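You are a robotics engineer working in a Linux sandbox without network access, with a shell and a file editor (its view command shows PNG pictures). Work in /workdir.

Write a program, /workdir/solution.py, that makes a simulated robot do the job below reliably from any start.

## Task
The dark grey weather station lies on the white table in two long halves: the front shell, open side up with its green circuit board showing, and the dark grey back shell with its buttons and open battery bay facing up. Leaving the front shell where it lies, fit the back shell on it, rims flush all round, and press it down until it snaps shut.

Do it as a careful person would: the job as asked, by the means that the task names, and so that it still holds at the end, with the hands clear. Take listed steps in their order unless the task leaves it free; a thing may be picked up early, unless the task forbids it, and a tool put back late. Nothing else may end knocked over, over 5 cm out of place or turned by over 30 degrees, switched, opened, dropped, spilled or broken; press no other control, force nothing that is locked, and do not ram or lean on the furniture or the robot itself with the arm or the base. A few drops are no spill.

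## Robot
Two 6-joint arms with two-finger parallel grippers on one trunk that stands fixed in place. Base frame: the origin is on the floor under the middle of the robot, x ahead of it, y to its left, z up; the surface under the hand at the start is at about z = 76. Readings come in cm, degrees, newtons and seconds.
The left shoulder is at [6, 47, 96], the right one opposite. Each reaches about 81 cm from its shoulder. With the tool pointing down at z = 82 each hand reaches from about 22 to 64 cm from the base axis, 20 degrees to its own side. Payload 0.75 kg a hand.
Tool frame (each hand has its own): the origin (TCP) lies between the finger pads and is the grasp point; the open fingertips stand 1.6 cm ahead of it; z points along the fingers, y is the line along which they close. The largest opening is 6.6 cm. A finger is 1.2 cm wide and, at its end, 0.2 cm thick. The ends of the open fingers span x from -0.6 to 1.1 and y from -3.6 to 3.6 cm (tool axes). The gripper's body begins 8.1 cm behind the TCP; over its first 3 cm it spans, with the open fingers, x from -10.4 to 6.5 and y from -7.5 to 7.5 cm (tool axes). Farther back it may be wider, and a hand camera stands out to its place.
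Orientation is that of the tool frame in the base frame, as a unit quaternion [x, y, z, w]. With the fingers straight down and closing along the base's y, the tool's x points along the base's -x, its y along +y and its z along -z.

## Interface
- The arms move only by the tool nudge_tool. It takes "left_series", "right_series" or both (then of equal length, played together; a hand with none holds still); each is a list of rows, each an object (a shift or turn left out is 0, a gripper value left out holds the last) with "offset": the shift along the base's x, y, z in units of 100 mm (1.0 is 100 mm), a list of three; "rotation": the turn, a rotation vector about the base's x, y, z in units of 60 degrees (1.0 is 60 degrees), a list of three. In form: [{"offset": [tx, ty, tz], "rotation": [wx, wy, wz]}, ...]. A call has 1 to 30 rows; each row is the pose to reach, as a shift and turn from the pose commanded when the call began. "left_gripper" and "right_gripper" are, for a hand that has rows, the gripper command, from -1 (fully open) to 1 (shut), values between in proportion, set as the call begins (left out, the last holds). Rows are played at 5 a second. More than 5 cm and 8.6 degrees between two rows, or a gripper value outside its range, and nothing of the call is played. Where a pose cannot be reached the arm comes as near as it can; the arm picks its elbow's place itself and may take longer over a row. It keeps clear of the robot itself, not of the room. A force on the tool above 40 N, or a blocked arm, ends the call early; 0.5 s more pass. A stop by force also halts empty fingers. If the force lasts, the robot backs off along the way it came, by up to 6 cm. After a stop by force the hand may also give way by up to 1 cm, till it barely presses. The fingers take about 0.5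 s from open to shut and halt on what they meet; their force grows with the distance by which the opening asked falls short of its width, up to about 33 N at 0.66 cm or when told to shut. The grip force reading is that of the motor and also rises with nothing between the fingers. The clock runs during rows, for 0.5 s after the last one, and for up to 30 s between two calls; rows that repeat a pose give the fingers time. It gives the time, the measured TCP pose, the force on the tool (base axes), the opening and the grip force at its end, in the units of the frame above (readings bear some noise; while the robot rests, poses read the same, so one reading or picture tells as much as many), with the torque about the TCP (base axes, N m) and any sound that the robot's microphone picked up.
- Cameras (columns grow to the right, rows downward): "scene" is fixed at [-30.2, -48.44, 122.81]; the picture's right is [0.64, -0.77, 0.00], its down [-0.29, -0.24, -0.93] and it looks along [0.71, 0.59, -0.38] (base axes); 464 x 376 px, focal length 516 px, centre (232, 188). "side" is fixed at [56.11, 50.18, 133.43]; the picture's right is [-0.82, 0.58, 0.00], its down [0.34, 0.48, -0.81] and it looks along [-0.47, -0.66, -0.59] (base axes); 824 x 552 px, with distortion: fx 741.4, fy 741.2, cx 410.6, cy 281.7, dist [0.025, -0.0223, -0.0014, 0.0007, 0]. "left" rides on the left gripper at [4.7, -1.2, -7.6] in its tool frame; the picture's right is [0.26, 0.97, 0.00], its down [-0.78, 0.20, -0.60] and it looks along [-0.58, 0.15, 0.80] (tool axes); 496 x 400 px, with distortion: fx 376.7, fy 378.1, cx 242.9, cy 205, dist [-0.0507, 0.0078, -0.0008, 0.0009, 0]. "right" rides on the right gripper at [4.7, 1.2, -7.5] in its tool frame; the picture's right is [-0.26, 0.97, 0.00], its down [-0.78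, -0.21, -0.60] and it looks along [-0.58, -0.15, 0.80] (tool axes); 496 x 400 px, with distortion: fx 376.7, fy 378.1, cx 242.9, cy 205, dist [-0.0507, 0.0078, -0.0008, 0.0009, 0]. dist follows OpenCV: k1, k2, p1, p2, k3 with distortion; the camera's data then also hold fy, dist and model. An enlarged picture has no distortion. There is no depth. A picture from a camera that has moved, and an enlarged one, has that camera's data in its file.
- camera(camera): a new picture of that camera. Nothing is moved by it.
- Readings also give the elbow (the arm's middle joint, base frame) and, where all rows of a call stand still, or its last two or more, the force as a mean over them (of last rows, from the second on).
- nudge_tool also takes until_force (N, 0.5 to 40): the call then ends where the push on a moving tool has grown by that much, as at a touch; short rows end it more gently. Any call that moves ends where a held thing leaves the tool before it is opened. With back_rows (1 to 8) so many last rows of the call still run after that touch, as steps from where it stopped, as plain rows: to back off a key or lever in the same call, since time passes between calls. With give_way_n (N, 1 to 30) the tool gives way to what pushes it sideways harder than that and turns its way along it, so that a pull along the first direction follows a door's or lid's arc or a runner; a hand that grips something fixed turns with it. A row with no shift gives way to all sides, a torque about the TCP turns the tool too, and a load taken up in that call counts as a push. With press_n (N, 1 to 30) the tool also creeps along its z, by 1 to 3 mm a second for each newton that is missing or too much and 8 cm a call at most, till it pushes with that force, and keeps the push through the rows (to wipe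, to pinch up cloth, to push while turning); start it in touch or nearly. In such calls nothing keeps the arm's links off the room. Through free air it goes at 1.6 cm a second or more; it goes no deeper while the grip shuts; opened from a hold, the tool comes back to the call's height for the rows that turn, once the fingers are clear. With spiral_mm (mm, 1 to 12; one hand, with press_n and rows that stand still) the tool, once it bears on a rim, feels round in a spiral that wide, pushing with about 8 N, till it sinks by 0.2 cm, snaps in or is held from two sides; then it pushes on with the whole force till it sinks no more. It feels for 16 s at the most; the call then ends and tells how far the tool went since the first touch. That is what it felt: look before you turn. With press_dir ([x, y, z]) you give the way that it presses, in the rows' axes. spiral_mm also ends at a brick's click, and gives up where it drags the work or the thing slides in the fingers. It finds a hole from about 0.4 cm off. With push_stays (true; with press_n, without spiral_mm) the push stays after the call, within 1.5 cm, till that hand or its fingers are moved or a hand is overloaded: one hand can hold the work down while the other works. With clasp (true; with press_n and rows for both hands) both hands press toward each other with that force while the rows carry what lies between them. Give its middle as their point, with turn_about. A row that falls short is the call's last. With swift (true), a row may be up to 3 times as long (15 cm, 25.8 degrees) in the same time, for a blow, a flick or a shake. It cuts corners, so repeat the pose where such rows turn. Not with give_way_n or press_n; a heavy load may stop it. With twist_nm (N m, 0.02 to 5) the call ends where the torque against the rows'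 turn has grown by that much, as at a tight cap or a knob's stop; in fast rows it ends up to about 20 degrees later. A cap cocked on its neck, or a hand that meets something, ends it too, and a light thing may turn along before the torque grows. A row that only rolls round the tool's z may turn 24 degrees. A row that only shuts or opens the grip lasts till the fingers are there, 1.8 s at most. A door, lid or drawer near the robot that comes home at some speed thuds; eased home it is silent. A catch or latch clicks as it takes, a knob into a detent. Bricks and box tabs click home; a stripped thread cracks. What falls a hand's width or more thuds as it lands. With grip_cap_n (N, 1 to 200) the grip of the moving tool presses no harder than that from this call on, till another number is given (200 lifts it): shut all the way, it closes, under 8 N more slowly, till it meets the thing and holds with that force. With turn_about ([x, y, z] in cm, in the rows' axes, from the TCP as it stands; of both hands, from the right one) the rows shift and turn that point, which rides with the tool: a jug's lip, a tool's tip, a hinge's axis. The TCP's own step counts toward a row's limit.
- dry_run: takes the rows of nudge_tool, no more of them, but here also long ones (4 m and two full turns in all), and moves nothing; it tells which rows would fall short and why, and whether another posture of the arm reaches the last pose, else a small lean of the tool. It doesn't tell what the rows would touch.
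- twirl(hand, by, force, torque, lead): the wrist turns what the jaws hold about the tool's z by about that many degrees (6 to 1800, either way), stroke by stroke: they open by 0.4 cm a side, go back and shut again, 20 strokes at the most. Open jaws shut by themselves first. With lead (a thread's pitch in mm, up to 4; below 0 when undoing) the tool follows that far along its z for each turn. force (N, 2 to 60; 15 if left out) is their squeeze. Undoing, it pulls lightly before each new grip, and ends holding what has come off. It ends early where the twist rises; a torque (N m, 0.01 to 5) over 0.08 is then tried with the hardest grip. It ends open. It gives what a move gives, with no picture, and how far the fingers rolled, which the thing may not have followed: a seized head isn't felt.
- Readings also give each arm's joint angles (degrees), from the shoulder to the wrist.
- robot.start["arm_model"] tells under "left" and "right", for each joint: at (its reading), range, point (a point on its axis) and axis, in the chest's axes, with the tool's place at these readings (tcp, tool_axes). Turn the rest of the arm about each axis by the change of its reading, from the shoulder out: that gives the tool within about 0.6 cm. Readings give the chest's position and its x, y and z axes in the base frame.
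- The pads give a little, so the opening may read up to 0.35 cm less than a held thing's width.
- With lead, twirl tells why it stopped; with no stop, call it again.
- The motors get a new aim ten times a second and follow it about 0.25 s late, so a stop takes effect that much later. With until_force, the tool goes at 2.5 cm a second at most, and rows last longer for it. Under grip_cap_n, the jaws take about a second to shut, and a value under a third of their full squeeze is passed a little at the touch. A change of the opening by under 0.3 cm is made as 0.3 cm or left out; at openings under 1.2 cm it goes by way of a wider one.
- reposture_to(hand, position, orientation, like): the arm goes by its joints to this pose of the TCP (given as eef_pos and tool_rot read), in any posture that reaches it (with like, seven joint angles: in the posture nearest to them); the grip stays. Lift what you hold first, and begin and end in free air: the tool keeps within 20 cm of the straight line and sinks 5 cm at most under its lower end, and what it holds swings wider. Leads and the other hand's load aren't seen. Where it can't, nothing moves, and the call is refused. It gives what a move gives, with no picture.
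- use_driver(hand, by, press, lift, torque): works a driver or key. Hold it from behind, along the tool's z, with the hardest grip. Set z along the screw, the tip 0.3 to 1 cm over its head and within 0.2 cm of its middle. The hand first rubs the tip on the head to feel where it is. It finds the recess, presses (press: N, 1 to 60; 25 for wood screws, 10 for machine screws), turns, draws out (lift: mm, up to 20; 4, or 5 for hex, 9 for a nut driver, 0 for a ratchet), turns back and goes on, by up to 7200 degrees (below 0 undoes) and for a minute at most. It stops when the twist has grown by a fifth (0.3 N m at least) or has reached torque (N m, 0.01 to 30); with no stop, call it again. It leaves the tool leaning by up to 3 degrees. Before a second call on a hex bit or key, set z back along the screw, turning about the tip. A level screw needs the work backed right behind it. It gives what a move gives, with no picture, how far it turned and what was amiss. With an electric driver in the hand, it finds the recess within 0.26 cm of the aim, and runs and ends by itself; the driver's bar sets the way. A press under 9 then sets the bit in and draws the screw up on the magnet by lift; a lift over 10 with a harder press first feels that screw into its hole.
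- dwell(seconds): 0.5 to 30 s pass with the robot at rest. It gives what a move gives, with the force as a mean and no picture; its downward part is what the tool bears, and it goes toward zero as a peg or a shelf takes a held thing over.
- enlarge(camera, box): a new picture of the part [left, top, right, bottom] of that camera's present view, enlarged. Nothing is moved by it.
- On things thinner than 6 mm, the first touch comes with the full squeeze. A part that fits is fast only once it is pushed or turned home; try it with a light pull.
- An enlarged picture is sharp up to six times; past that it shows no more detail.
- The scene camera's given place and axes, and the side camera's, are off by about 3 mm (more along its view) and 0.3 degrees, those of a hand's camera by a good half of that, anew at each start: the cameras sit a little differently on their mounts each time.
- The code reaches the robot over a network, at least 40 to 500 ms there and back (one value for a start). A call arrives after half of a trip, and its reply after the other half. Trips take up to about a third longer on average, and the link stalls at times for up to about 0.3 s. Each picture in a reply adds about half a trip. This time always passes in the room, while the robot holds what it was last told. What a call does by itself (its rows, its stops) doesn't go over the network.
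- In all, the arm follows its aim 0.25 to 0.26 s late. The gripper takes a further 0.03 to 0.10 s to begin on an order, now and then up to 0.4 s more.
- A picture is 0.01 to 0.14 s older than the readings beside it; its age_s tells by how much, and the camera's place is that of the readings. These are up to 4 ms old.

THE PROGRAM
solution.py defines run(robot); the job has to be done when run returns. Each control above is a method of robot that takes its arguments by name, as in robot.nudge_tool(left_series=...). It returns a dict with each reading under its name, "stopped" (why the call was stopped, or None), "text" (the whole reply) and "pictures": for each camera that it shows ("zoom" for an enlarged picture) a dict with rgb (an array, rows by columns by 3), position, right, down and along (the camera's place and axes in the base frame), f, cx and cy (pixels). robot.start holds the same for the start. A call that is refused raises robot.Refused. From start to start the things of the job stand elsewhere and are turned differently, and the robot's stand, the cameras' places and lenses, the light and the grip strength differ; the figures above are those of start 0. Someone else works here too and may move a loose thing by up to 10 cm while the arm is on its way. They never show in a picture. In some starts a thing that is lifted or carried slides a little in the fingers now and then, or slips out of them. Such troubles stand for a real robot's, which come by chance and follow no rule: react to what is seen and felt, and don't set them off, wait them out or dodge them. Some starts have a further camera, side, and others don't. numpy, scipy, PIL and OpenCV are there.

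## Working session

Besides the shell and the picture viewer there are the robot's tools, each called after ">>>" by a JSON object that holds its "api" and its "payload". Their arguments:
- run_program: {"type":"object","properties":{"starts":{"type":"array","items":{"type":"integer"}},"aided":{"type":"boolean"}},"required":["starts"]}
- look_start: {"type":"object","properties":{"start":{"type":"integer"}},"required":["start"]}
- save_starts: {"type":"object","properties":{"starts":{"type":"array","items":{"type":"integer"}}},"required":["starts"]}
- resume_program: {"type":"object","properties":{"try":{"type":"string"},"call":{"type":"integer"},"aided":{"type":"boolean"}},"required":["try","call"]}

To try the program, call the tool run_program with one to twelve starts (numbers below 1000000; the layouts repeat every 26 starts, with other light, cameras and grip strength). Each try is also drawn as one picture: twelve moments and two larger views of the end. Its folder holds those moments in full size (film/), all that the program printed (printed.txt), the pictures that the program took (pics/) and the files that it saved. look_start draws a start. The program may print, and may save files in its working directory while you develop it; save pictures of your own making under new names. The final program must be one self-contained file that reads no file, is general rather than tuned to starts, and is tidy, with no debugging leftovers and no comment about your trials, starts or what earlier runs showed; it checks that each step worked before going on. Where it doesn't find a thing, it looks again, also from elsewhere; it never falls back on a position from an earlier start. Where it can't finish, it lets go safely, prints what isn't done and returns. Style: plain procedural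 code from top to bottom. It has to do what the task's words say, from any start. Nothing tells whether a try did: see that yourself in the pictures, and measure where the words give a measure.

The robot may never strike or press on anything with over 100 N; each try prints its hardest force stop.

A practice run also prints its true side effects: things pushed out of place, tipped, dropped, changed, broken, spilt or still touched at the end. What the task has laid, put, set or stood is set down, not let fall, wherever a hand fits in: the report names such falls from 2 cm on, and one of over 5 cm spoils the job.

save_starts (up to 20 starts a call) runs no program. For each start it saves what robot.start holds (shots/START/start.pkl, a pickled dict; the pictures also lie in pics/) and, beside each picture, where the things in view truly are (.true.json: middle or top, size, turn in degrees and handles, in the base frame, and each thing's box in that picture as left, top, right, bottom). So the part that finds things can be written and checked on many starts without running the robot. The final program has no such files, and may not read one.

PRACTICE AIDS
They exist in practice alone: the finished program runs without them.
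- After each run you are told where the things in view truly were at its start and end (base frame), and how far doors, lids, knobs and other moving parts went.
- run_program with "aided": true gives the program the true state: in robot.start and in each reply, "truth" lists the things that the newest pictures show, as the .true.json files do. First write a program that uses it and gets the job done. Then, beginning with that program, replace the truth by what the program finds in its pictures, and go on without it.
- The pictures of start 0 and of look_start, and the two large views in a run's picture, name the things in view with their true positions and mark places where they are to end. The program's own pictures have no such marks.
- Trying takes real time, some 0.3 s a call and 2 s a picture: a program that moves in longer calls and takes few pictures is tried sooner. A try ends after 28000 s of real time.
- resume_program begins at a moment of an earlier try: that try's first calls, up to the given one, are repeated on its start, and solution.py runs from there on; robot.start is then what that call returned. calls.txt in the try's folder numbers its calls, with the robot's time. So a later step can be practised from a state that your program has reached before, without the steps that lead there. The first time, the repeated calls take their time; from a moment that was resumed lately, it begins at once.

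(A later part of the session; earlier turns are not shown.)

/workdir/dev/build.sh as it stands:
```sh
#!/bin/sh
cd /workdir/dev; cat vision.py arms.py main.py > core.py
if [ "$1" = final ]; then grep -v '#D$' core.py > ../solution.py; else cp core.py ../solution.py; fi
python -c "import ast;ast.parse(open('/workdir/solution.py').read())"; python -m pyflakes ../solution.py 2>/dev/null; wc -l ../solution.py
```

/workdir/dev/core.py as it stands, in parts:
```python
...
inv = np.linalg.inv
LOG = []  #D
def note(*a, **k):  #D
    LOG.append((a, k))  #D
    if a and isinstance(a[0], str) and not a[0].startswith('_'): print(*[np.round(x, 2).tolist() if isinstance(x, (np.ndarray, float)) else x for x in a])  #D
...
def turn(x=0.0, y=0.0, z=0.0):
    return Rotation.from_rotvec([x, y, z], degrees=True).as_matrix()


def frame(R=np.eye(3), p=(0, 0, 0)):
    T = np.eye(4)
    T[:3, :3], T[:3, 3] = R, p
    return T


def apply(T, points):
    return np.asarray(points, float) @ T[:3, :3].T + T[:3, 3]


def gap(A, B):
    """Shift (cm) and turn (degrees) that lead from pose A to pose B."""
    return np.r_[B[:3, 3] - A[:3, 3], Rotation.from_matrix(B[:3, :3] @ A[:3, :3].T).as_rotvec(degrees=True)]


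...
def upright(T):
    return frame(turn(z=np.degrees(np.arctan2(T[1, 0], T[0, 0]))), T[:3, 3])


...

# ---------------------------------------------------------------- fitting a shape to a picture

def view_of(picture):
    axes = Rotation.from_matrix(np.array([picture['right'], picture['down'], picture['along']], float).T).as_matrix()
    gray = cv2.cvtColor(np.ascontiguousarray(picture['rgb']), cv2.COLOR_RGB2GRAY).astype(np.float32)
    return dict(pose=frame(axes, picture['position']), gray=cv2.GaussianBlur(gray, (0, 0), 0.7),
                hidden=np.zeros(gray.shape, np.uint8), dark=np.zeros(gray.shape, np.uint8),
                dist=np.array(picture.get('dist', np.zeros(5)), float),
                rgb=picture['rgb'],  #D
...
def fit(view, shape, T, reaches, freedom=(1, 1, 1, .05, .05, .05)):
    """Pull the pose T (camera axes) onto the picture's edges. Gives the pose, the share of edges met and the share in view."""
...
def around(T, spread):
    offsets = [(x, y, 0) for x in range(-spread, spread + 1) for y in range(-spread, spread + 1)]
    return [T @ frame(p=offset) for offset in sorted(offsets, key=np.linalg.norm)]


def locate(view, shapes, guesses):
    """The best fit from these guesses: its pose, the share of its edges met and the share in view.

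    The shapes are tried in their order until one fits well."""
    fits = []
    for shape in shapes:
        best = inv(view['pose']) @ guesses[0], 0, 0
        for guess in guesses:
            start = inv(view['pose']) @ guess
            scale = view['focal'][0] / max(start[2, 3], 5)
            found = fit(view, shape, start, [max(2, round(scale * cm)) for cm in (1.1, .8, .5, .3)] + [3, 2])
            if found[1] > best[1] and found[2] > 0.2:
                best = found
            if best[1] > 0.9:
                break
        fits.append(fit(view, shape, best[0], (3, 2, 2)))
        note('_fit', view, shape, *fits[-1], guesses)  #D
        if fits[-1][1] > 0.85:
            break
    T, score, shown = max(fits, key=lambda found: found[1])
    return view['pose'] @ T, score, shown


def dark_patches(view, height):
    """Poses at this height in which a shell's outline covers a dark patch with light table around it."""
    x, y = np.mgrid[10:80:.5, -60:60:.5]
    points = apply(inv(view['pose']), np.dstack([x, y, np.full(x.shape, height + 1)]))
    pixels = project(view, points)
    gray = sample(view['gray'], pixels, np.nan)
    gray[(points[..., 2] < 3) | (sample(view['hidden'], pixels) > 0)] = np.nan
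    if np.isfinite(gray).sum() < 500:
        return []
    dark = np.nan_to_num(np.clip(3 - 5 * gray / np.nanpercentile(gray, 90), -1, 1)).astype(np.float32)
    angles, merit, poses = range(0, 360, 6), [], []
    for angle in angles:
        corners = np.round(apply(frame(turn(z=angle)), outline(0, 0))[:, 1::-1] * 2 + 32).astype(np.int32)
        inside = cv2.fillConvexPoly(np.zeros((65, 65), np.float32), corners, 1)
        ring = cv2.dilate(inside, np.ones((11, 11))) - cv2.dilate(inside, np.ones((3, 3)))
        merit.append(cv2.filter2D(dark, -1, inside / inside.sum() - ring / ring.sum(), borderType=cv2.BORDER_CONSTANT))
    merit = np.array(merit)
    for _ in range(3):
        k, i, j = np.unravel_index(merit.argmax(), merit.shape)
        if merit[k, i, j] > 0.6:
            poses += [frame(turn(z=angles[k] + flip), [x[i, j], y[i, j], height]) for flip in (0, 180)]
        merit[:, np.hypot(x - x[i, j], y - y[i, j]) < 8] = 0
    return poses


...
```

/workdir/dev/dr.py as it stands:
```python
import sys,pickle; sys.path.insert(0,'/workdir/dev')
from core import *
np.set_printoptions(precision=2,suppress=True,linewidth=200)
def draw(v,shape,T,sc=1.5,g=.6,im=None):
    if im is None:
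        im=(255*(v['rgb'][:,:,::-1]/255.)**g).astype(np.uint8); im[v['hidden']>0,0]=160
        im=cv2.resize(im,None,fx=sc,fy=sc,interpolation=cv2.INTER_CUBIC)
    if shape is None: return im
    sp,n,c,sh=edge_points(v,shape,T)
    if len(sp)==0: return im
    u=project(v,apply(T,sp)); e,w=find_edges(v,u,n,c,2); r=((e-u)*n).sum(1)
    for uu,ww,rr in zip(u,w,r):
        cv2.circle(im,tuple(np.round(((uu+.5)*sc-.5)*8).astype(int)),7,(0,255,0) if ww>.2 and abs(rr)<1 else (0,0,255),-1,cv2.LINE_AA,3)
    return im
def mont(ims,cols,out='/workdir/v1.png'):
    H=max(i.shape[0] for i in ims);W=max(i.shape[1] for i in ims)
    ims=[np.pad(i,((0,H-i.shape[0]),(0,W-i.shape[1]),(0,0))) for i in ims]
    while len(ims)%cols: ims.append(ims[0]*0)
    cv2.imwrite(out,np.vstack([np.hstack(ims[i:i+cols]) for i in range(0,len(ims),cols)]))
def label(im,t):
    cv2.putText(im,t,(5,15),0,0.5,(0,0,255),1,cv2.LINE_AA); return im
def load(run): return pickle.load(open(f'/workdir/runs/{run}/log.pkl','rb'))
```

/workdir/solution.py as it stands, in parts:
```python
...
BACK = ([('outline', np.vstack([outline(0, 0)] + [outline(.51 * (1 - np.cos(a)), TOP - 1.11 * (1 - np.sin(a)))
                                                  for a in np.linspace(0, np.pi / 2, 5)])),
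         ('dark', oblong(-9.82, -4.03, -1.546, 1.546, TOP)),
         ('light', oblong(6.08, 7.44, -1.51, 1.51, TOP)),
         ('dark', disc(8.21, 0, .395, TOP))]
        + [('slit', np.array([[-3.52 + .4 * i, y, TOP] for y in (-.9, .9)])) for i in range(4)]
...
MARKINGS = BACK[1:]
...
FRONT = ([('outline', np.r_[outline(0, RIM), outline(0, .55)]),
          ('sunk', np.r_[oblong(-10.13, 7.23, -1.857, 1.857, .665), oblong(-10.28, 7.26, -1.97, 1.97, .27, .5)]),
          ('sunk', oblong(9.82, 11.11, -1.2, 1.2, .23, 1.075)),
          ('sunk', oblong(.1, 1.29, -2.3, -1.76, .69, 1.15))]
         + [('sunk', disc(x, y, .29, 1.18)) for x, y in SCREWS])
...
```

>>> {"api": "run_program", "payload": {"starts": [1,3,15,17,18,19,22,23]}}

```text
start 1: the program ran to its end; ended at 96 s after 49 calls; force stops 0; side effects: none; picture: runs/030_start1/film.png
truly, at the start (base frame, cm): grey station front shell middle [40.4, -14.0, 76.7], turned -99.0 degrees; grey station back shell middle [40.0, 20.0, 77.0], turned -90.0 degrees; grey station second battery slot spring middle [39.3, 24.4, 77.0], slid to -0.0 (shut 0.0, open 0.2); grey station alarm button middle [38.2, 15.5, 77.8], slid to -0.0 (shut 0.0, open 0.1); grey station hour button middle [39.4, 15.5, 77.8], slid to -0.0 (shut 0.0, open 0.1); grey station unit button middle [40.6, 15.5, 77.8], slid to -0.0 (shut 0.0, open 0.1); grey station channel button middle [41.8, 15.5, 77.7], slid to -0.0 (shut 0.0, open 0.1); grey station first battery slot spring middle [40.8, 29.4, 77.0], slid to -0.0 (shut 0.0, open 0.2); cross-head screwdriver middle [58.0, 19.5, 76.9], turned -70.0 degrees; plastic pry tool middle [53.8, 5.9, 76.3], turned -94.0 degrees; circuit brush middle [53.8, -30.2, 76.9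], turned 86.0 degrees; sensor channel switch middle [67.4, 32.4, 78.9], slid to 0.0 (shut 0.0, open 1.6); sensor send button middle [70.2, 29.1, 78.7], slid to -0.0 (shut 0.0, open 0.1); outdoor sensor middle [68.5, 33.5, 77.3], turned -82.0 degrees; sensor cover middle [68.0, 37.1, 78.6], turned -82.0 degrees; battery tester middle [57.0, 51.5, 77.1], turned -96.0 degrees
truly, at the end (base frame, cm): grey station front shell middle [40.5, -13.8, 76.7], turned -99.0 degrees; grey station back shell middle [40.5, -13.8, 78.2], turned -99.0 degrees; grey station second battery slot spring middle [40.4, -9.3, 78.1], slid to -0.0 (shut 0.0, open 0.2); grey station unit button middle [40.3, -18.4, 78.9], slid to -0.0 (shut 0.0, open 0.1); grey station channel button middle [41.5, -18.6, 78.9], slid to -0.0 (shut 0.0, open 0.1); grey station hour button middle [39.2, -18.2, 78.9], slid to -0.0 (shut 0.0, open 0.1); grey station alarm button middle [38.0, -18.0, 78.9], slid to -0.0 (shut 0.0, open 0.1); grey station first battery slot spring middle [42.7, -4.7, 78.1], slid to -0.0 (shut 0.0, open 0.2); circuit brush middle [53.8, -30.2, 76.9], turned 86.0 degrees; plastic pry tool middle [53.8, 5.9, 76.3], turned -94.0 degrees; cross-head screwdriver middle [58.0, 19.5, 76.9], turned -70.0 degrees; case screw middle [70.8, -8.7, 76.1], turned -19.0 degrees; stand cord middle [61.6, -35.7, 76.5]; grey station battery cover middle [77.6, -20.9, 76.2], turned -154.0 degrees
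truly, parts that move: grey station second battery slot spring slides from 0 (shut) to 2 (open) mm: -0 at the start, -0 to -0 on the way, -0 at the end; grey station alarm button slides from 0 (shut) to 1 (open) mm: -0 at the start, -0 to -0 on the way, -0 at the end; grey station hour button slides from 0 (shut) to 1 (open) mm: -0 at the start, -0 to -0 on the way, -0 at the end; grey station unit button slides from 0 (shut) to 1 (open) mm: -0 at the start, -0 to -0 on the way, -0 at the end; grey station channel button slides from 0 (shut) to 1 (open) mm: -0 at the start, -0 to -0 on the way, -0 at the end; grey station first battery slot spring slides from 0 (shut) to 2 (open) mm: -0 at the start, -0 to -0 on the way, -0 at the end; sensor channel switch slides from 0 (shut) to 16 (open) mm: 0 at the start, 0 to 0 on the way, 0 at the end; sensor send button slides from 0 (shut) to 1 (open) mm: -0 at the start, -0 to -0 on the way, -0 at the end
grip 2 38
down 8 [0.12, -0.06, 0.28, 0.35, -0.13, -0.19]
laid 0.98 [0.03, -0.04, 0.15, 0.34, -0.09, -0.22]
heard right snap
press 18 [-0.05, 0.01, 0.35]
The back shell has snapped shut on the front shell.

start 3: the program ran to its end; ended at 80 s after 41 calls; force stops 0; side effects: none; picture: runs/030_start3/film.png
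truly, at the start (base frame, cm): grey station front shell middle [36.7, -15.4, 76.7], turned -91.0 degrees; grey station alarm button middle [33.2, 10.5, 77.8], slid to -0.0 (shut 0.0, open 0.1); grey station hour button middle [34.4, 10.5, 77.8], slid to -0.0 (shut 0.0, open 0.1); grey station unit button middle [35.6, 10.5, 77.8], slid to -0.0 (shut 0.0, open 0.1); grey station channel button middle [36.8, 10.5, 77.7], slid to -0.0 (shut 0.0, open 0.1); grey station back shell middle [35.0, 15.0, 77.0], turned -90.0 degrees; grey station second battery slot spring middle [34.3, 19.4, 77.0], slid to -0.0 (shut 0.0, open 0.2); grey station first battery slot spring middle [35.8, 24.3, 77.0], slid to -0.0 (shut 0.0, open 0.2); grey station talk button middle [36.5, -27.3, 76.8], slid to -0.0 (shut 0.0, open 0.1); cross-head screwdriver middle [53.0, 14.5, 76.9], turned -70.0 degrees; plastic pry tool middle [48.8, 0.9, 76.3], turned -94.0 degrees; circuit brush middle [48.8, -35.3, 76.9], turned 86.0 degrees; sensor channel switch middle [62.4, 27.4, 78.9], slid to 0.0 (shut 0.0, open 1.6); sensor send button middle [65.2, 24.1, 78.7], slid to -0.0 (shut 0.0, open 0.1); outdoor sensor middle [63.5, 28.5, 77.3], turned -82.0 degrees; tester button middle [50.4, 43.4, 78.4], slid to -0.0 (shut 0.0, open 0.1)
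truly, at the end (base frame, cm): grey station front shell middle [36.9, -15.1, 76.7], turned -91.0 degrees; grey station back shell middle [36.9, -15.1, 78.2], turned -91.0 degrees; grey station unit button middle [37.4, -19.7, 78.9], slid to -0.0 (shut 0.0, open 0.1); grey station hour button middle [36.2, -19.6, 78.9], slid to -0.0 (shut 0.0, open 0.1); grey station channel button middle [38.6, -19.7, 78.9], slid to -0.0 (shut 0.0, open 0.1); grey station alarm button middle [35.0, -19.6, 78.9], slid to -0.0 (shut 0.0, open 0.1); grey station second battery slot spring middle [36.2, -10.7, 78.1], slid to -0.0 (shut 0.0, open 0.2); grey station first battery slot spring middle [37.8, -5.8, 78.1], slid to -0.0 (shut 0.0, open 0.2); grey station talk button middle [36.6, -27.0, 76.7], slid to -0.0 (shut 0.0, open 0.1); plastic pry tool middle [48.8, 0.9, 76.3], turned -94.0 degrees; tester button middle [50.4, 43.4, 78.4], slid to -0.0 (shut 0.0, open 0.1); circuit brush middle [48.8, -35.3, 76.9], turned 86.0 degrees; cross-head screwdriver middle [53.0, 14.5, 76.9], turned -70.0 degrees; battery tester middle [52.0, 46.5, 77.1], turned -96.0 degrees; sensor cover middle [63.0, 32.1, 78.6], turned -82.0 degrees; outdoor sensor middle [63.5, 28.5, 77.3], turned -82.0 degrees
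truly, parts that move: grey station alarm button slides from 0 (shut) to 1 (open) mm: -0 at the start, -0 to -0 on the way, -0 at the end; grey station hour button slides from 0 (shut) to 1 (open) mm: -0 at the start, -0 to -0 on the way, -0 at the end; grey station unit button slides from 0 (shut) to 1 (open) mm: -0 at the start, -0 to -0 on the way, -0 at the end; grey station channel button slides from 0 (shut) to 1 (open) mm: -0 at the start, -0 to -0 on the way, -0 at the end; grey station second battery slot spring slides from 0 (shut) to 2 (open) mm: -0 at the start, -0 to -0 on the way, -0 at the end; grey station first battery slot spring slides from 0 (shut) to 2 (open) mm: -0 at the start, -0 to -0 on the way, -0 at the end; grey station talk button slides from 0 (shut) to 1 (open) mm: -0 at the start, -0 to -0 on the way, -0 at the end; sensor channel switch slides from 0 (shut) to 16 (open) mm: 0 at the start, 0 to 0 on the way, 0 at the end
sunk 3.78
down 4 [-0.02, 0.02, 0.27, -0.2, 0.2, 0.0]
laid 0.98 [0.0, 0.01, 0.08, -0.18, 0.07, -0.08]
heard right snap
press 18 [-0.09, -0.14, -0.53]
The back shell has snapped shut on the front shell.

start 15: the program ran to its end; ended at 95 s after 41 calls; force stops 0; side effects: none; picture: runs/030_start15/film.png
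truly, at the start (base frame, cm): grey station front shell middle [36.9, -14.8, 76.7], turned -80.0 degrees; grey station back shell middle [35.0, 15.0, 77.0], turned -90.0 degrees; grey station channel button middle [36.8, 10.5, 77.7], slid to -0.0 (shut 0.0, open 0.1); grey station unit button middle [35.6, 10.5, 77.8], slid to -0.0 (shut 0.0, open 0.1); grey station second battery slot spring middle [34.3, 19.4, 77.0], slid to -0.0 (shut 0.0, open 0.2); grey station hour button middle [34.4, 10.5, 77.8], slid to -0.0 (shut 0.0, open 0.1); grey station alarm button middle [33.2, 10.5, 77.8], slid to -0.0 (shut 0.0, open 0.1); grey station first battery slot spring middle [35.8, 24.3, 77.0], slid to -0.0 (shut 0.0, open 0.2); cross-head screwdriver middle [53.0, 14.5, 76.9], turned -70.0 degrees; plastic pry tool middle [48.8, 0.9, 76.3], turned -94.0 degrees; sensor channel switch middle [62.4, 27.4, 78.9], slid to 0.0 (shut 0.0, open 1.6); sensor send button middle [65.2, 24.1, 78.7], slid to -0.0 (shut 0.0, open 0.1); outdoor sensor middle [63.5, 28.5, 77.3], turned -82.0 degrees; sensor cover middle [63.0, 32.1, 78.6], turned -82.0 degrees; circuit brush middle [48.8, -35.3, 76.9], turned 86.0 degrees; weather station stand middle [67.8, 7.4, 78.9], turned -134.0 degrees
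truly, at the end (base frame, cm): grey station front shell middle [37.1, -14.6, 76.7], turned -80.0 degrees; grey station back shell middle [37.1, -14.6, 78.2], turned -80.0 degrees; grey station channel button middle [39.6, -18.7, 78.9], slid to -0.0 (shut 0.0, open 0.1); grey station unit button middle [38.4, -18.9, 78.9], slid to -0.0 (shut 0.0, open 0.1); grey station hour button middle [37.3, -19.2, 78.9], slid to -0.0 (shut 0.0, open 0.1); grey station alarm button middle [36.1, -19.4, 78.9], slid to -0.0 (shut 0.0, open 0.1); grey station second battery slot spring middle [35.5, -10.4, 78.1], slid to -0.0 (shut 0.0, open 0.2); grey station first battery slot spring middle [36.2, -5.3, 78.1], slid to -0.0 (shut 0.0, open 0.2); plastic pry tool middle [48.8, 0.9, 76.3], turned -94.0 degrees; circuit brush middle [48.8, -35.3, 76.9], turned 86.0 degrees; cross-head screwdriver middle [53.0, 14.5, 76.9], turned -70.0 degrees; battery tester middle [52.0, 46.5, 77.1], turned -96.0 degrees; sensor cover middle [63.0, 32.1, 78.6], turned -82.0 degrees; outdoor sensor middle [63.5, 28.5, 77.3], turned -82.0 degrees; stand cord middle [56.6, -40.8, 76.5]; grey station battery cover middle [72.6, -25.9, 76.2], turned -154.0 degrees
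truly, parts that move: grey station channel button slides from 0 (shut) to 1 (open) mm: -0 at the start, -0 to -0 on the way, -0 at the end; grey station unit button slides from 0 (shut) to 1 (open) mm: -0 at the start, -0 to -0 on the way, -0 at the end; grey station second battery slot spring slides from 0 (shut) to 2 (open) mm: -0 at the start, -0 to -0 on the way, -0 at the end; grey station hour button slides from 0 (shut) to 1 (open) mm: -0 at the start, -0 to -0 on the way, -0 at the end; grey station alarm button slides from 0 (shut) to 1 (open) mm: -0 at the start, -0 to -0 on the way, -0 at the end; grey station first battery slot spring slides from 0 (shut) to 2 (open) mm: -0 at the start, -0 to -0 on the way, -0 at the end; sensor channel switch slides from 0 (shut) to 16 (open) mm: 0 at the start, 0 to 0 on the way, 0 at the end; sensor send button slides from 0 (shut) to 1 (open) mm: -0 at the start, -0 to -0 on the way, -0 at the end
down 4 [0.03, 0.08, 0.16, 0.56, 0.19, -0.19]
laid 0.98 [0.04, 0.04, 0.12, -0.06, -0.05, -0.08]
heard right snap
press 18 [0.0, -0.03, 0.32]
The back shell has snapped shut on the front shell.

start 17: the program ran to its end; ended at 87 s after 44 calls; force stops 0; side effects: none; picture: runs/030_start17/film.png
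truly, at the start (base frame, cm): grey station front shell middle [36.7, -14.6, 76.7], turned -94.0 degrees; grey station talk button middle [35.8, -26.4, 76.8], slid to -0.0 (shut 0.0, open 0.1); circuit brush middle [48.8, -35.3, 76.9], turned 86.0 degrees; plastic pry tool middle [48.8, 0.9, 76.3], turned -94.0 degrees; grey station alarm button middle [33.2, 10.5, 77.8], slid to -0.0 (shut 0.0, open 0.1); grey station hour button middle [34.4, 10.5, 77.8], slid to -0.0 (shut 0.0, open 0.1); grey station unit button middle [35.6, 10.5, 77.8], slid to -0.0 (shut 0.0, open 0.1); grey station channel button middle [36.8, 10.5, 77.7], slid to -0.0 (shut 0.0, open 0.1); grey station back shell middle [35.0, 15.0, 77.0], turned -90.0 degrees; grey station second battery slot spring middle [34.3, 19.4, 77.0], slid to -0.0 (shut 0.0, open 0.2); grey station first battery slot spring middle [35.8, 24.3, 77.0], slid to -0.0 (shut 0.0, open 0.2); stand cord middle [56.6, -40.8, 76.5]; cross-head screwdriver middle [53.0, 14.5, 76.9], turned -70.0 degrees; grey station battery cover middle [72.6, -25.9, 76.2], turned -154.0 degrees; screw tray middle [67.0, -38.5, 76.8], turned -95.0 degrees; weather station stand middle [67.8, 7.4, 78.9], turned -134.0 degrees
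truly, at the end (base frame, cm): grey station front shell middle [36.7, -14.5, 76.7], turned -94.0 degrees; grey station back shell middle [36.7, -14.5, 78.2], turned -94.0 degrees; grey station channel button middle [38.1, -19.2, 78.9], slid to -0.0 (shut 0.0, open 0.1); grey station unit button middle [36.9, -19.1, 78.9], slid to -0.0 (shut 0.0, open 0.1); grey station hour button middle [35.7, -19.0, 78.9], slid to -0.0 (shut 0.0, open 0.1); grey station alarm button middle [34.5, -18.9, 78.9], slid to -0.0 (shut 0.0, open 0.1); grey station second battery slot spring middle [36.2, -10.1, 78.1], slid to -0.0 (shut 0.0, open 0.2); plastic pry tool middle [48.8, 0.9, 76.3], turned -94.0 degrees; cross-head screwdriver middle [53.0, 14.5, 76.9], turned -70.0 degrees; circuit brush middle [48.8, -35.3, 76.9], turned 86.0 degrees; stand cord middle [56.6, -40.8, 76.5]; weather station stand middle [67.8, 7.4, 78.9], turned -134.0 degrees; screw tray middle [67.0, -38.5, 76.8], turned -95.0 degrees; charger second slot spring middle [61.8, -49.7, 78.3], slid to -0.0 (shut 0.0, open 0.2)
truly, parts that move: grey station talk button slides from 0 (shut) to 1 (open) mm: -0 at the start, -0 to -0 on the way, -0 at the end; grey station alarm button slides from 0 (shut) to 1 (open) mm: -0 at the start, -0 to -0 on the way, -0 at the end; grey station hour button slides from 0 (shut) to 1 (open) mm: -0 at the start, -0 to -0 on the way, -0 at the end; grey station unit button slides from 0 (shut) to 1 (open) mm: -0 at the start, -0 to -0 on the way, -0 at the end; grey station channel button slides from 0 (shut) to 1 (open) mm: -0 at the start, -0 to -0 on the way, -0 at the end; grey station second battery slot spring slides from 0 (shut) to 2 (open) mm: -0 at the start,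 -0 to -0 on the way, -0 at the end; grey station first battery slot spring slides from 0 (shut) to 2 (open) mm: -0 at the start, -0 to -0 on the way, -0 at the end; charger second slot spring slides from 0 (shut) to 2 (open) mm: -0 at the start, -0 to -0 on the way, -0 at the end
grip 1 38
sunk 5.07
down 6 [-0.05, -0.03, 0.17, -0.08, 0.4, -0.05]
laid 0.98 [-0.06, -0.03, 0.06, 0.26, 0.36, -0.03]
heard right snap
press 12 [-0.18, -0.18, 0.2]
The back shell has snapped shut on the front shell.

start 18: the program ran to its end; ended at 87 s after 46 calls; force stops 0; side effects: none; picture: runs/030_start18/film.png
truly, at the start (base frame, cm): grey station front shell middle [33.2, -13.3, 76.7], turned -94.0 degrees; grey station alarm button middle [33.2, 10.5, 77.8], slid to -0.0 (shut 0.0, open 0.1); grey station hour button middle [34.4, 10.5, 77.8], slid to -0.0 (shut 0.0, open 0.1); grey station unit button middle [35.6, 10.5, 77.8], slid to -0.0 (shut 0.0, open 0.1); grey station channel button middle [36.8, 10.5, 77.7], slid to -0.0 (shut 0.0, open 0.1); grey station back shell middle [35.0, 15.0, 77.0], turned -90.0 degrees; grey station second battery slot spring middle [34.3, 19.4, 77.0], slid to -0.0 (shut 0.0, open 0.2); grey station first battery slot spring middle [35.8, 24.3, 77.0], slid to -0.0 (shut 0.0, open 0.2); grey station talk button middle [32.3, -25.1, 76.8], slid to -0.0 (shut 0.0, open 0.1); cross-head screwdriver middle [53.0, 14.5, 76.9], turned -70.0 degrees; plastic pry tool middle [48.8, 0.9, 76.3], turned -94.0 degrees; circuit brush middle [48.8, -35.3, 76.9], turned 86.0 degrees; sensor channel switch middle [62.4, 27.4, 78.9], slid to 0.0 (shut 0.0, open 1.6); sensor send button middle [65.2, 24.1, 78.7], slid to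 -0.0 (shut 0.0, open 0.1); outdoor sensor middle [63.5, 28.5, 77.3], turned -82.0 degrees; tester button middle [50.4, 43.4, 78.4], slid to -0.0 (shut 0.0, open 0.1)
truly, at the end (base frame, cm): grey station front shell middle [33.2, -13.2, 76.7], turned -94.0 degrees; grey station back shell middle [33.2, -13.2, 78.2], turned -94.0 degrees; grey station channel button middle [34.7, -17.9, 78.9], slid to -0.0 (shut 0.0, open 0.1); grey station unit button middle [33.5, -17.8, 78.9], slid to -0.0 (shut 0.0, open 0.1); grey station hour button middle [32.3, -17.7, 78.9], slid to -0.0 (shut 0.0, open 0.1); grey station second battery slot spring middle [32.8, -8.7, 78.1], slid to -0.0 (shut 0.0, open 0.2); grey station alarm button middle [31.1, -17.6, 78.9], slid to -0.0 (shut 0.0, open 0.1); grey station first battery slot spring middle [34.7, -4.0, 78.1], slid to -0.0 (shut 0.0, open 0.2); plastic pry tool middle [48.8, 0.9, 76.3], turned -94.0 degrees; cross-head screwdriver middle [53.0, 14.5, 76.9], turned -70.0 degrees; circuit brush middle [48.8, -35.3, 76.9], turned 86.0 degrees; stand cord middle [56.6, -40.8, 76.5]; screw tray middle [67.0, -38.5, 76.8], turned -95.0 degrees
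truly, parts that move: grey station alarm button slides from 0 (shut) to 1 (open) mm: -0 at the start, -0 to -0 on the way, -0 at the end; grey station hour button slides from 0 (shut) to 1 (open) mm: -0 at the start, -0 to -0 on the way, -0 at the end; grey station unit button slides from 0 (shut) to 1 (open) mm: -0 at the start, -0 to -0 on the way, -0 at the end; grey station channel button slides from 0 (shut) to 1 (open) mm: -0 at the start, -0 to -0 on the way, -0 at the end; grey station second battery slot spring slides from 0 (shut) to 2 (open) mm: -0 at the start, -0 to -0 on the way, -0 at the end; grey station first battery slot spring slides from 0 (shut) to 2 (open) mm: -0 at the start, -0 to -0 on the way, -0 at the end; grey station talk button slides from 0 (shut) to 1 (open) mm: -0 at the start, -0 to -0 on the way, -0 at the end; sensor channel switch slides from 0 (shut) to 16 (open) mm: 0 at the start, 0 to 0 on the way, 0 at the end
sunk 3.08
down 7 [-0.01, 0.01, 0.19, 0.19, 0.23, -0.08]
laid 0.96 [-0.07, 0.01, 0.13, 0.56, 0.13, 0.01]
heard right snap
press 12 [-0.22, -0.14, 0.05]
The back shell has snapped shut on the front shell.

start 19: the program ran to its end; ended at 81 s after 48 calls; force stops 0; side effects: none; picture: runs/030_start19/film.png
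truly, at the start (base frame, cm): grey station front shell middle [35.4, -15.5, 76.7], turned -85.0 degrees; grey station alarm button middle [33.2, 10.5, 77.8], slid to -0.0 (shut 0.0, open 0.1); grey station hour button middle [34.4, 10.5, 77.8], slid to -0.0 (shut 0.0, open 0.1); grey station unit button middle [35.6, 10.5, 77.8], slid to -0.0 (shut 0.0, open 0.1); grey station back shell middle [35.0, 15.0, 77.0], turned -90.0 degrees; grey station channel button middle [36.8, 10.5, 77.7], slid to -0.0 (shut 0.0, open 0.1); grey station second battery slot spring middle [34.3, 19.4, 77.0], slid to -0.0 (shut 0.0, open 0.2); grey station talk button middle [36.5, -27.3, 76.8], slid to -0.0 (shut 0.0, open 0.1); grey station first battery slot spring middle [35.8, 24.3, 77.0], slid to -0.0 (shut 0.0, open 0.2); plastic pry tool middle [48.8, 0.9, 76.3], turned -94.0 degrees; cross-head screwdriver middle [53.0, 14.5, 76.9], turned -70.0 degrees; circuit brush middle [48.8, -35.3, 76.9], turned 86.0 degrees; sensor channel switch middle [62.4, 27.4, 78.9], slid to 0.0 (shut 0.0, open 1.6); sensor send button middle [65.2, 24.1, 78.7], slid to -0.0 (shut 0.0, open 0.1); tester button middle [50.4, 43.4, 78.4], slid to -0.0 (shut 0.0, open 0.1); outdoor sensor middle [63.5, 28.5, 77.3], turned -82.0 degrees
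truly, at the end (base frame, cm): grey station front shell middle [35.5, -15.5, 76.7], turned -85.0 degrees; grey station back shell middle [35.5, -15.5, 78.2], turned -85.0 degrees; grey station channel button middle [37.7, -19.8, 78.9], slid to -0.0 (shut 0.0, open 0.1); grey station unit button middle [36.5, -19.9, 78.9], slid to -0.0 (shut 0.0, open 0.1); grey station hour button middle [35.3, -20.0, 78.9], slid to -0.0 (shut 0.0, open 0.1); grey station second battery slot spring middle [34.3, -11.1, 78.1], slid to -0.0 (shut 0.0, open 0.2); grey station alarm button middle [34.2, -20.1, 78.9], slid to -0.0 (shut 0.0, open 0.1); grey station first battery slot spring middle [35.4, -6.1, 78.1], slid to -0.0 (shut 0.0, open 0.2); grey station talk button middle [36.6, -27.3, 76.7], slid to -0.0 (shut 0.0, open 0.1); plastic pry tool middle [48.8, 0.9, 76.3], turned -94.0 degrees; tester button middle [50.4, 43.4, 78.4], slid to -0.0 (shut 0.0, open 0.1); circuit brush middle [48.8, -35.3, 76.9], turned 86.0 degrees; cross-head screwdriver middle [53.0, 14.5, 76.9], turned -70.0 degrees; battery tester middle [52.0, 46.5, 77.1], turned -96.0 degrees; sensor channel switch middle [62.4, 27.4, 78.9], slid to 0.0 (shut 0.0, open 1.6); sensor cover middle [63.0, 32.1, 78.6], turned -82.0 degrees
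truly, parts that move: grey station alarm button slides from 0 (shut) to 1 (open) mm: -0 at the start, -0 to -0 on the way, -0 at the end; grey station hour button slides from 0 (shut) to 1 (open) mm: -0 at the start, -0 to -0 on the way, -0 at the end; grey station unit button slides from 0 (shut) to 1 (open) mm: -0 at the start, -0 to -0 on the way, -0 at the end; grey station channel button slides from 0 (shut) to 1 (open) mm: -0 at the start, -0 to -0 on the way, -0 at the end; grey station second battery slot spring slides from 0 (shut) to 2 (open) mm: -0 at the start, -0 to -0 on the way, -0 at the end; grey station talk button slides from 0 (shut) to 1 (open) mm: -0 at the start, -0 to -0 on the way, -0 at the end; grey station first battery slot spring slides from 0 (shut) to 2 (open) mm: -0 at the start, -0 to -0 on the way, -0 at the end; sensor channel switch slides from 0 (shut) to 16 (open) mm: 0 at the start, 0 to 0 on the way, 0 at the end
 near 4 0.89 [0.04, 0.24, 0.11, 0.33, 0.16, -0.16]
down 4 [0.04, 0.04, 0.25, -0.28, 0.05, 0.03]
laid 0.98 [0.04, 0.02, 0.07, -0.11, 0.03, 0.04]
heard right snap
press 12 [-0.16, -0.1, 0.17]
The back shell has snapped shut on the front shell.

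start 22: the program ran to its end; ended at 74 s after 36 calls; force stops 0; side effects: none; picture: runs/030_start22/film.png
truly, at the start (base frame, cm): grey station front shell middle [35.4, -14.7, 76.7], turned -84.0 degrees; grey station channel button middle [36.8, 15.5, 77.7], slid to -0.0 (shut 0.0, open 0.1); grey station unit button middle [35.6, 15.5, 77.8], slid to -0.0 (shut 0.0, open 0.1); grey station hour button middle [34.4, 15.5, 77.8], slid to -0.0 (shut 0.0, open 0.1); grey station alarm button middle [33.2, 15.5, 77.8], slid to -0.0 (shut 0.0, open 0.1); grey station back shell middle [35.0, 20.0, 77.0], turned -90.0 degrees; grey station first battery slot spring middle [35.8, 29.3, 77.0], slid to -0.0 (shut 0.0, open 0.2); cross-head screwdriver middle [53.0, 19.5, 76.9], turned -70.0 degrees; grey station talk button middle [36.6, -26.5, 76.8], slid to -0.0 (shut 0.0, open 0.1); plastic pry tool middle [48.8, 5.9, 76.3], turned -94.0 degrees; circuit brush middle [48.8, -30.3, 76.9], turned 86.0 degrees; sensor channel switch middle [62.4, 32.4, 78.9], slid to 0.0 (shut 0.0, open 1.6); sensor send button middle [65.2, 29.1, 78.7], slid to -0.0 (shut 0.0, open 0.1); outdoor sensor middle [63.5, 33.5, 77.3], turned -82.0 degrees; stand cord middle [56.6, -35.8, 76.5]; weather station stand middle [67.8, 12.4, 78.9], turned -134.0 degrees
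truly, at the end (base frame, cm): grey station front shell middle [35.4, -14.6, 76.7], turned -84.0 degrees; grey station back shell middle [35.4, -14.6, 78.2], turned -84.0 degrees; grey station unit button middle [36.4, -19.0, 78.9], slid to -0.0 (shut 0.0, open 0.1); grey station hour button middle [35.2, -19.2, 78.9], slid to -0.0 (shut 0.0, open 0.1); grey station channel button middle [37.6, -18.9, 78.9], slid to -0.0 (shut 0.0, open 0.1); grey station alarm button middle [34.0, -19.3, 78.9], slid to -0.0 (shut 0.0, open 0.1); grey station second battery slot spring middle [34.2, -10.3, 78.1], slid to -0.0 (shut 0.0, open 0.2); grey station first battery slot spring middle [35.3, -5.2, 78.1], slid to -0.0 (shut 0.0, open 0.2); grey station talk button middle [36.6, -26.4, 76.7], slid to -0.0 (shut 0.0, open 0.1); circuit brush middle [48.8, -30.3, 76.9], turned 86.0 degrees; cross-head screwdriver middle [53.0, 19.5, 76.9], turned -70.0 degrees; plastic pry tool middle [48.8, 5.9, 76.3], turned -94.0 degrees; tester button middle [50.4, 48.4, 78.4], slid to -0.0 (shut 0.0, open 0.1); sensor channel switch middle [62.4, 32.4, 78.9], slid to 0.0 (shut 0.0, open 1.6); battery tester middle [52.0, 51.5, 77.1], turned -96.0 degrees; sensor cover middle [63.0, 37.1, 78.6], turned -82.0 degrees
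truly, parts that move: grey station channel button slides from 0 (shut) to 1 (open) mm: -0 at the start, -0 to -0 on the way, -0 at the end; grey station unit button slides from 0 (shut) to 1 (open) mm: -0 at the start, -0 to -0 on the way, -0 at the end; grey station hour button slides from 0 (shut) to 1 (open) mm: -0 at the start, -0 to -0 on the way, -0 at the end; grey station alarm button slides from 0 (shut) to 1 (open) mm: -0 at the start, -0 to -0 on the way, -0 at the end; grey station first battery slot spring slides from 0 (shut) to 2 (open) mm: -0 at the start, -0 to -0 on the way, -0 at the end; grey station talk button slides from 0 (shut) to 1 (open) mm: -0 at the start, -0 to -0 on the way, -0 at the end; sensor channel switch slides from 0 (shut) to 16 (open) mm: 0 at the start, 0 to 0 on the way, 0 at the end; sensor send button slides from 0 (shut) to 1 (open) mm: -0 at the start, -0 to -0 on the way, -0 at the end
down 2 [0.01, 0.05, 0.13, -0.28, 0.13, -0.24]
laid 0.98 [-0.01, 0.04, 0.05, -0.09, -0.14, -0.18]
heard right snap
press 12 [-0.18, -0.2, 0.28]
The back shell has snapped shut on the front shell.

start 23: the program ran to its end; ended at 72 s after 36 calls; force stops 0; side effects: none; picture: runs/030_start23/film.png
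truly, at the start (base frame, cm): grey station front shell middle [33.7, -14.8, 76.7], turned -92.0 degrees; grey station channel button middle [36.8, 10.5, 77.7], slid to -0.0 (shut 0.0, open 0.1); grey station unit button middle [35.6, 10.5, 77.8], slid to -0.0 (shut 0.0, open 0.1); grey station back shell middle [35.0, 15.0, 77.0], turned -90.0 degrees; grey station hour button middle [34.4, 10.5, 77.8], slid to -0.0 (shut 0.0, open 0.1); grey station alarm button middle [33.2, 10.5, 77.8], slid to -0.0 (shut 0.0, open 0.1); grey station second battery slot spring middle [34.3, 19.4, 77.0], slid to -0.0 (shut 0.0, open 0.2); grey station first battery slot spring middle [35.8, 24.3, 77.0], slid to -0.0 (shut 0.0, open 0.2); cross-head screwdriver middle [53.0, 14.5, 76.9], turned -70.0 degrees; plastic pry tool middle [48.8, 0.9, 76.3], turned -94.0 degrees; circuit brush middle [48.8, -35.3, 76.9], turned 86.0 degrees; sensor channel switch middle [62.4, 27.4, 78.9], slid to 0.0 (shut 0.0, open 1.6); sensor send button middle [65.2, 24.1, 78.7], slid to -0.0 (shut 0.0, open 0.1); outdoor sensor middle [63.5, 28.5, 77.3], turned -82.0 degrees; sensor cover middle [63.0, 32.1, 78.6], turned -82.0 degrees; weather station stand middle [67.8, 7.4, 78.9], turned -134.0 degrees
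truly, at the end (base frame, cm): grey station front shell middle [33.8, -14.6, 76.7], turned -92.0 degrees; grey station back shell middle [33.8, -14.6, 78.2], turned -92.0 degrees; grey station channel button middle [35.4, -19.2, 78.9], slid to -0.0 (shut 0.0, open 0.1); grey station unit button middle [34.2, -19.1, 78.9], slid to -0.0 (shut 0.0, open 0.1); grey station hour button middle [33.0, -19.1, 78.9], slid to -0.0 (shut 0.0, open 0.1); grey station alarm button middle [31.8, -19.0, 78.9], slid to -0.0 (shut 0.0, open 0.1); grey station second battery slot spring middle [33.2, -10.1, 78.1], slid to -0.0 (shut 0.0, open 0.2); grey station first battery slot spring middle [34.9, -5.3, 78.1], slid to -0.0 (shut 0.0, open 0.2); plastic pry tool middle [48.8, 0.9, 76.3], turned -94.0 degrees; circuit brush middle [48.8, -35.3, 76.9], turned 86.0 degrees; outdoor sensor middle [63.5, 28.5, 77.3], turned -82.0 degrees; sensor send button middle [65.2, 24.1, 78.7], slid to -0.0 (shut 0.0, open 0.1); stand cord middle [56.6, -40.8, 76.5]; weather station stand middle [67.8, 7.4, 78.9], turned -134.0 degrees; grey station battery cover middle [72.6, -25.9, 76.2], turned -154.0 degrees; screw tray middle [67.0, -38.5, 76.8], turned -95.0 degrees
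truly, parts that move: grey station channel button slides from 0 (shut) to 1 (open) mm: -0 at the start, -0 to -0 on the way, -0 at the end; grey station unit button slides from 0 (shut) to 1 (open) mm: -0 at the start, -0 to -0 on the way, -0 at the end; grey station hour button slides from 0 (shut) to 1 (open) mm: -0 at the start, -0 to -0 on the way, -0 at the end; grey station alarm button slides from 0 (shut) to 1 (open) mm: -0 at the start, -0 to -0 on the way, -0 at the end; grey station second battery slot spring slides from 0 (shut) to 2 (open) mm: -0 at the start, -0 to -0 on the way, -0 at the end; grey station first battery slot spring slides from 0 (shut) to 2 (open) mm: -0 at the start, -0 to -0 on the way, -0 at the end; sensor channel switch slides from 0 (shut) to 16 (open) mm: 0 at the start, 0 to 0 on the way, 0 at the end; sensor send button slides from 0 (shut) to 1 (open) mm: -0 at the start, -0 to -0 on the way, -0 at the end
down 2 [-0.06, 0.03, 0.08, -0.05, 0.29, 0.09]
laid 0.98 [-0.08, 0.05, 0.02, 0.19, 0.11, 0.12]
heard right snap
press 12 [-0.18, -0.06, 0.02]
The back shell has snapped shut on the front shell.
```

```bash
cd /workdir/dev; cp main.py main_c4b.py; ./build.sh final; cp ../solution.py solution_ok1.py; ./build.sh; python - <<'E'
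from dr import *
log=load('026_start10'); F=[a for a,k in log if a[0]=='_fit']
def nm(s): return {len(FRONT):'f',len(MARKINGS):'m'}.get(len(s)) or ('b' if len(s[0][1])==len(BACK[0][1]) else 's')
print(' '.join(f'{i}:{nm(a[2])}{a[4]:.2f}{np.round((a[1]["pose"]@a[3])[:3,3]).astype(int).tolist()}' for i,a in enumerate(F[:60])).replace(', ',','))
E
```

```text
678 ../solution.py
707 ../solution.py
0:f0.91[35,-16,76] 1:f0.46[36,-18,76] 2:f0.63[34,19,76] 3:f0.47[34,15,76] 4:f0.64[32,24,75] 5:f0.45[33,25,75] 6:f0.98[37,-17,76] 7:b0.58[36,-17,76] 8:s0.59[35,-16,76] 9:b0.45[36,-17,76] 10:s0.45[34,-16,75] 11:b0.90[34,15,76] 12:b0.54[34,19,76] 13:s0.49[32,19,75] 14:b0.40[33,28,75] 15:s0.55[32,27,75] 16:b0.30[35,25,76] 17:s0.39[32,25,75] 18:b0.54[36,14,77] 19:s0.51[36,14,77] 20:m0.52[36,15,77] 21:b0.32[39,-19,77] 22:s0.33[39,-21,76] 23:b0.27[39,-25,76] 24:s0.26[38,-21,76] 25:b0.54[36,14,77] 26:s0.51[36,14,77] 27:b0.36[36,14,76] 28:s0.36[36,14,76] 29:b0.41[35,7,76] 30:s0.42[35,7,75] 31:b0.35[37,8,76] 32:s0.34[37,8,76] 33:b0.60[36,-18,76] 34:s0.57[35,-17,76] 35:b0.37[35,-16,75] 36:s0.43[36,-19,76] 37:b0.90[34,15,76] 38:b0.58[34,19,76] 39:s0.50[32,19,75] 40:b0.40[34,25,76] 41:s0.53[32,27,75] 42:b0.29[35,25,76] 43:s0.42[33,26,76] 44:b0.65[36,14,77] 45:s0.53[36,14,77] 46:m0.52[36,15,77] 47:b0.33[39,-19,77] 48:s0.31[39,-21,76] 49:b0.28[39,-20,76] 50:s0.26[39,-20,76] 51:b0.54[36,14,77] 52:s0.51[36,14,77] 53:b0.38[36,14,75] 54:s0.34[36,13,76] 55:b0.39[35,6,75] 56:s0.40[35,7,75] 57:b0.34[37,8,76] 58:s0.37[37,7,76] 59:b0.59[36,-17,76]
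```

```bash
cd /workdir/dev; python - <<'E'
from dr import *
log=load('026_start10'); F=[a for a,k in log if a[0]=='_fit']
j=[i for i,a in enumerate(F) if i>60 and a[4]>.95][0]
ims=[label(draw(F[i][1],F[i][2],F[i][3],1.3),f'{i} {F[i][4]:.2f}') for i in (18,44,j)]
mont(ims,3)
for i in (18,44,j): print(i,gap(F[i][6][0],F[i][1]['pose']@F[i][3]))
E
```

```text
18 [ 1.12 -0.88  0.72  0.78  1.18  1.76]
44 [ 1.13 -0.85  1.19 -1.63  0.96  1.92]
70 [ 1.08 -0.87  1.45 -3.61  1.59  1.72]
```

View /workdir/v1.png

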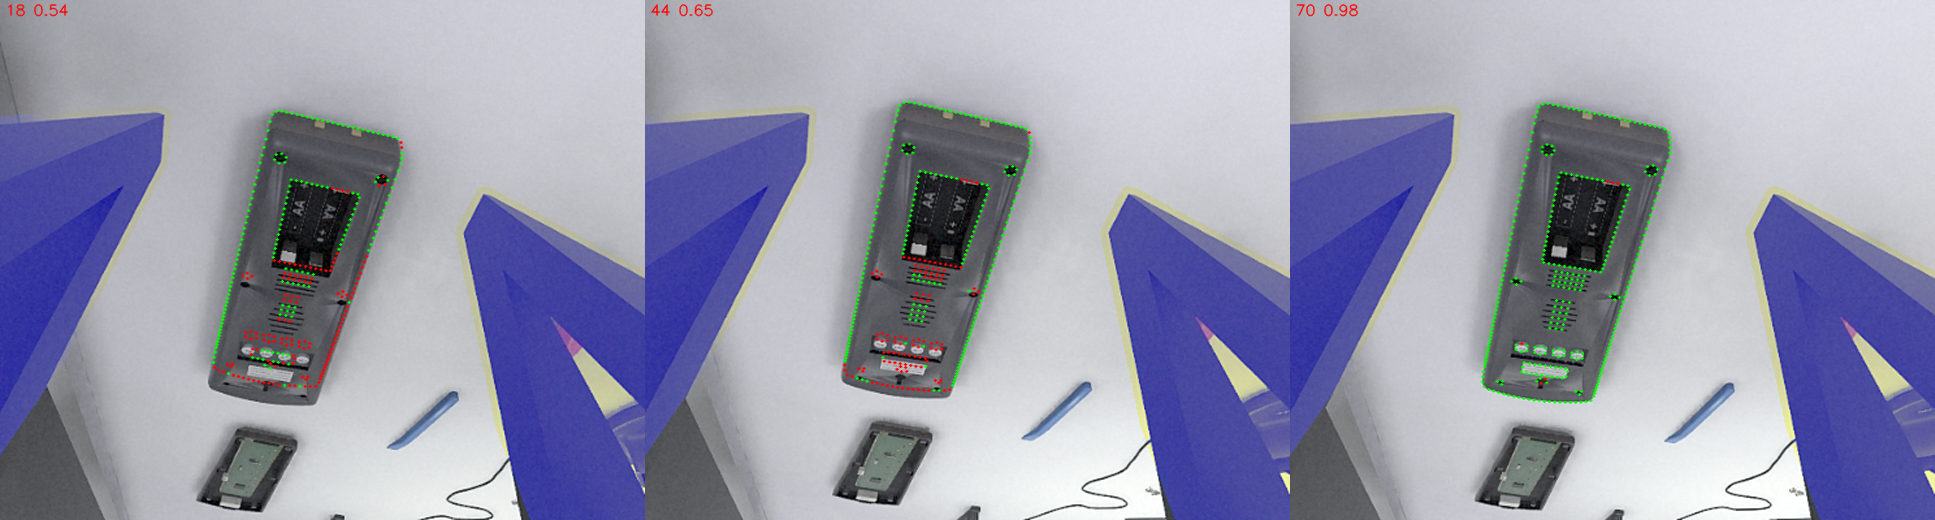

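```bash
cd /workdir/dev; cp core.py core_old.py; python - <<'E'
s=open('vision.py').read()
a=s.index('def locate'); b=s.index('def dark_patches')
s=s[:a]+'''def best_fit(view, shape, starts, best):
    """The best of the fits from these starting poses (camera axes), if it beats the best so far."""
    for start in starts:
        if best[1] > 0.9:
            break
        scale = view['focal'][0] / max(start[2, 3], 5)
        found = fit(view, shape, start, [max(2, round(scale * cm)) for cm in (1.1, .8, .5, .3)] + [3, 2])
        if found[1] > best[1] and found[2] > 0.2:
            best = found
    return best


def locate(view, shapes, guesses):
    """The pose that fits best near these guesses, the share of its edges met and the share in view.

    The shapes are tried in their order until one fits well; a poor fit is shaken to get it off false edges."""
    starts, fits = [inv(view['pose']) @ guess for guess in guesses], []
    for shape in shapes:
        best = best_fit(view, shape, starts, (starts[0], 0, 0))
        for _ in range(3):
            before = best[1]
            if 0.35 < before < 0.8:
                best = best_fit(view, shape, [best[0] @ shake for shake in SHAKES], best)
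            if best[1] < before + 0.03:
                break
        fits.append(fit(view, shape, best[0], (3, 2, 2)))
        note('_fit', view, shape, *fits[-1], guesses)  #D
        if fits[-1][1] > 0.85:
            break
    T, score, shown = max(fits, key=lambda found: found[1])
    return view['pose'] @ T, score, shown


'''+s[b:]
s=s.replace('''# ---------------------------------------------------------------- fitting a shape to a picture

''','''# ---------------------------------------------------------------- fitting a shape to a picture

SHAKES = [frame(turn(*sign * np.array(angles)), sign * np.array(shift)) for sign in (1, -1) for angles, shift in
          (([0, 4, 0], [0, 0, .8]), ([0, 4, 0], [0, 0, -.8]), ([0, 0, 3], [0, .6, 0]), ([0, 0, 3], [0, -.6, 0]),
           ([0, 0, 0], [0, 0, 1.2]), ([0, 0, 0], [1, 0, 0]))]


''')
open('vision.py','w').write(s)
E
./build.sh; cat > t20.py <<'E'
from dr import *
import core, core_old, glob, time
rng=np.random.default_rng(0); cases=[]
for r in sorted(glob.glob('/workdir/runs/02[56]*')+glob.glob('/workdir/runs/030*')):
    log=load(r.split('/')[-1]); got=set()
    for i,(a,k) in enumerate(log):
        if a[0] in('face','_face') and a[2]>.88 and a[1] not in got:
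            f=[b for b,_ in log[:i] if b[0]=='_fit' and b[1]['gray'].shape==(400,496) and abs(b[4]-a[2])<1e-9][-1]
            cases.append((a[1],f[1],f[1]['pose']@f[3])); got.add(a[1])
print(len(cases))
for mod in (core_old,core):
    rng=np.random.default_rng(0); res={'front':[], 'back':[]}; t=time.time()
    for name,v,T in cases:
        for _ in range(2):
            ax=rng.normal(size=3); ax*=rng.uniform(3,7)/np.linalg.norm(ax); R=turn(*ax); tcp=apply(v['pose'],[0,-2,9])
            G=upright(frame(R,tcp-R@tcp+rng.normal(size=3)*.6)@T)
            S,sc,sh=mod.locate(v,[mod.FRONT] if name=='front' else [mod.BACK],mod.around(G,2)); mod.LOG.clear()
            e=np.abs(gap(T,S)[:3]).max(); res[name].append((sc>.72 and e<.3, sc>.72 and e>=.3))
    print(mod.__name__,{k:(np.mean(x,0).round(2).tolist(),len(x)) for k,x in res.items()},round(time.time()-t))
E
python t20.py
```

```text
722 ../solution.py
36
core_old {'front': ([0.94, 0.03], 36), 'back': ([0.89, 0.0], 36)} 9
core {'front': ([0.94, 0.03], 36), 'back': ([0.97, 0.0], 36)} 10
```

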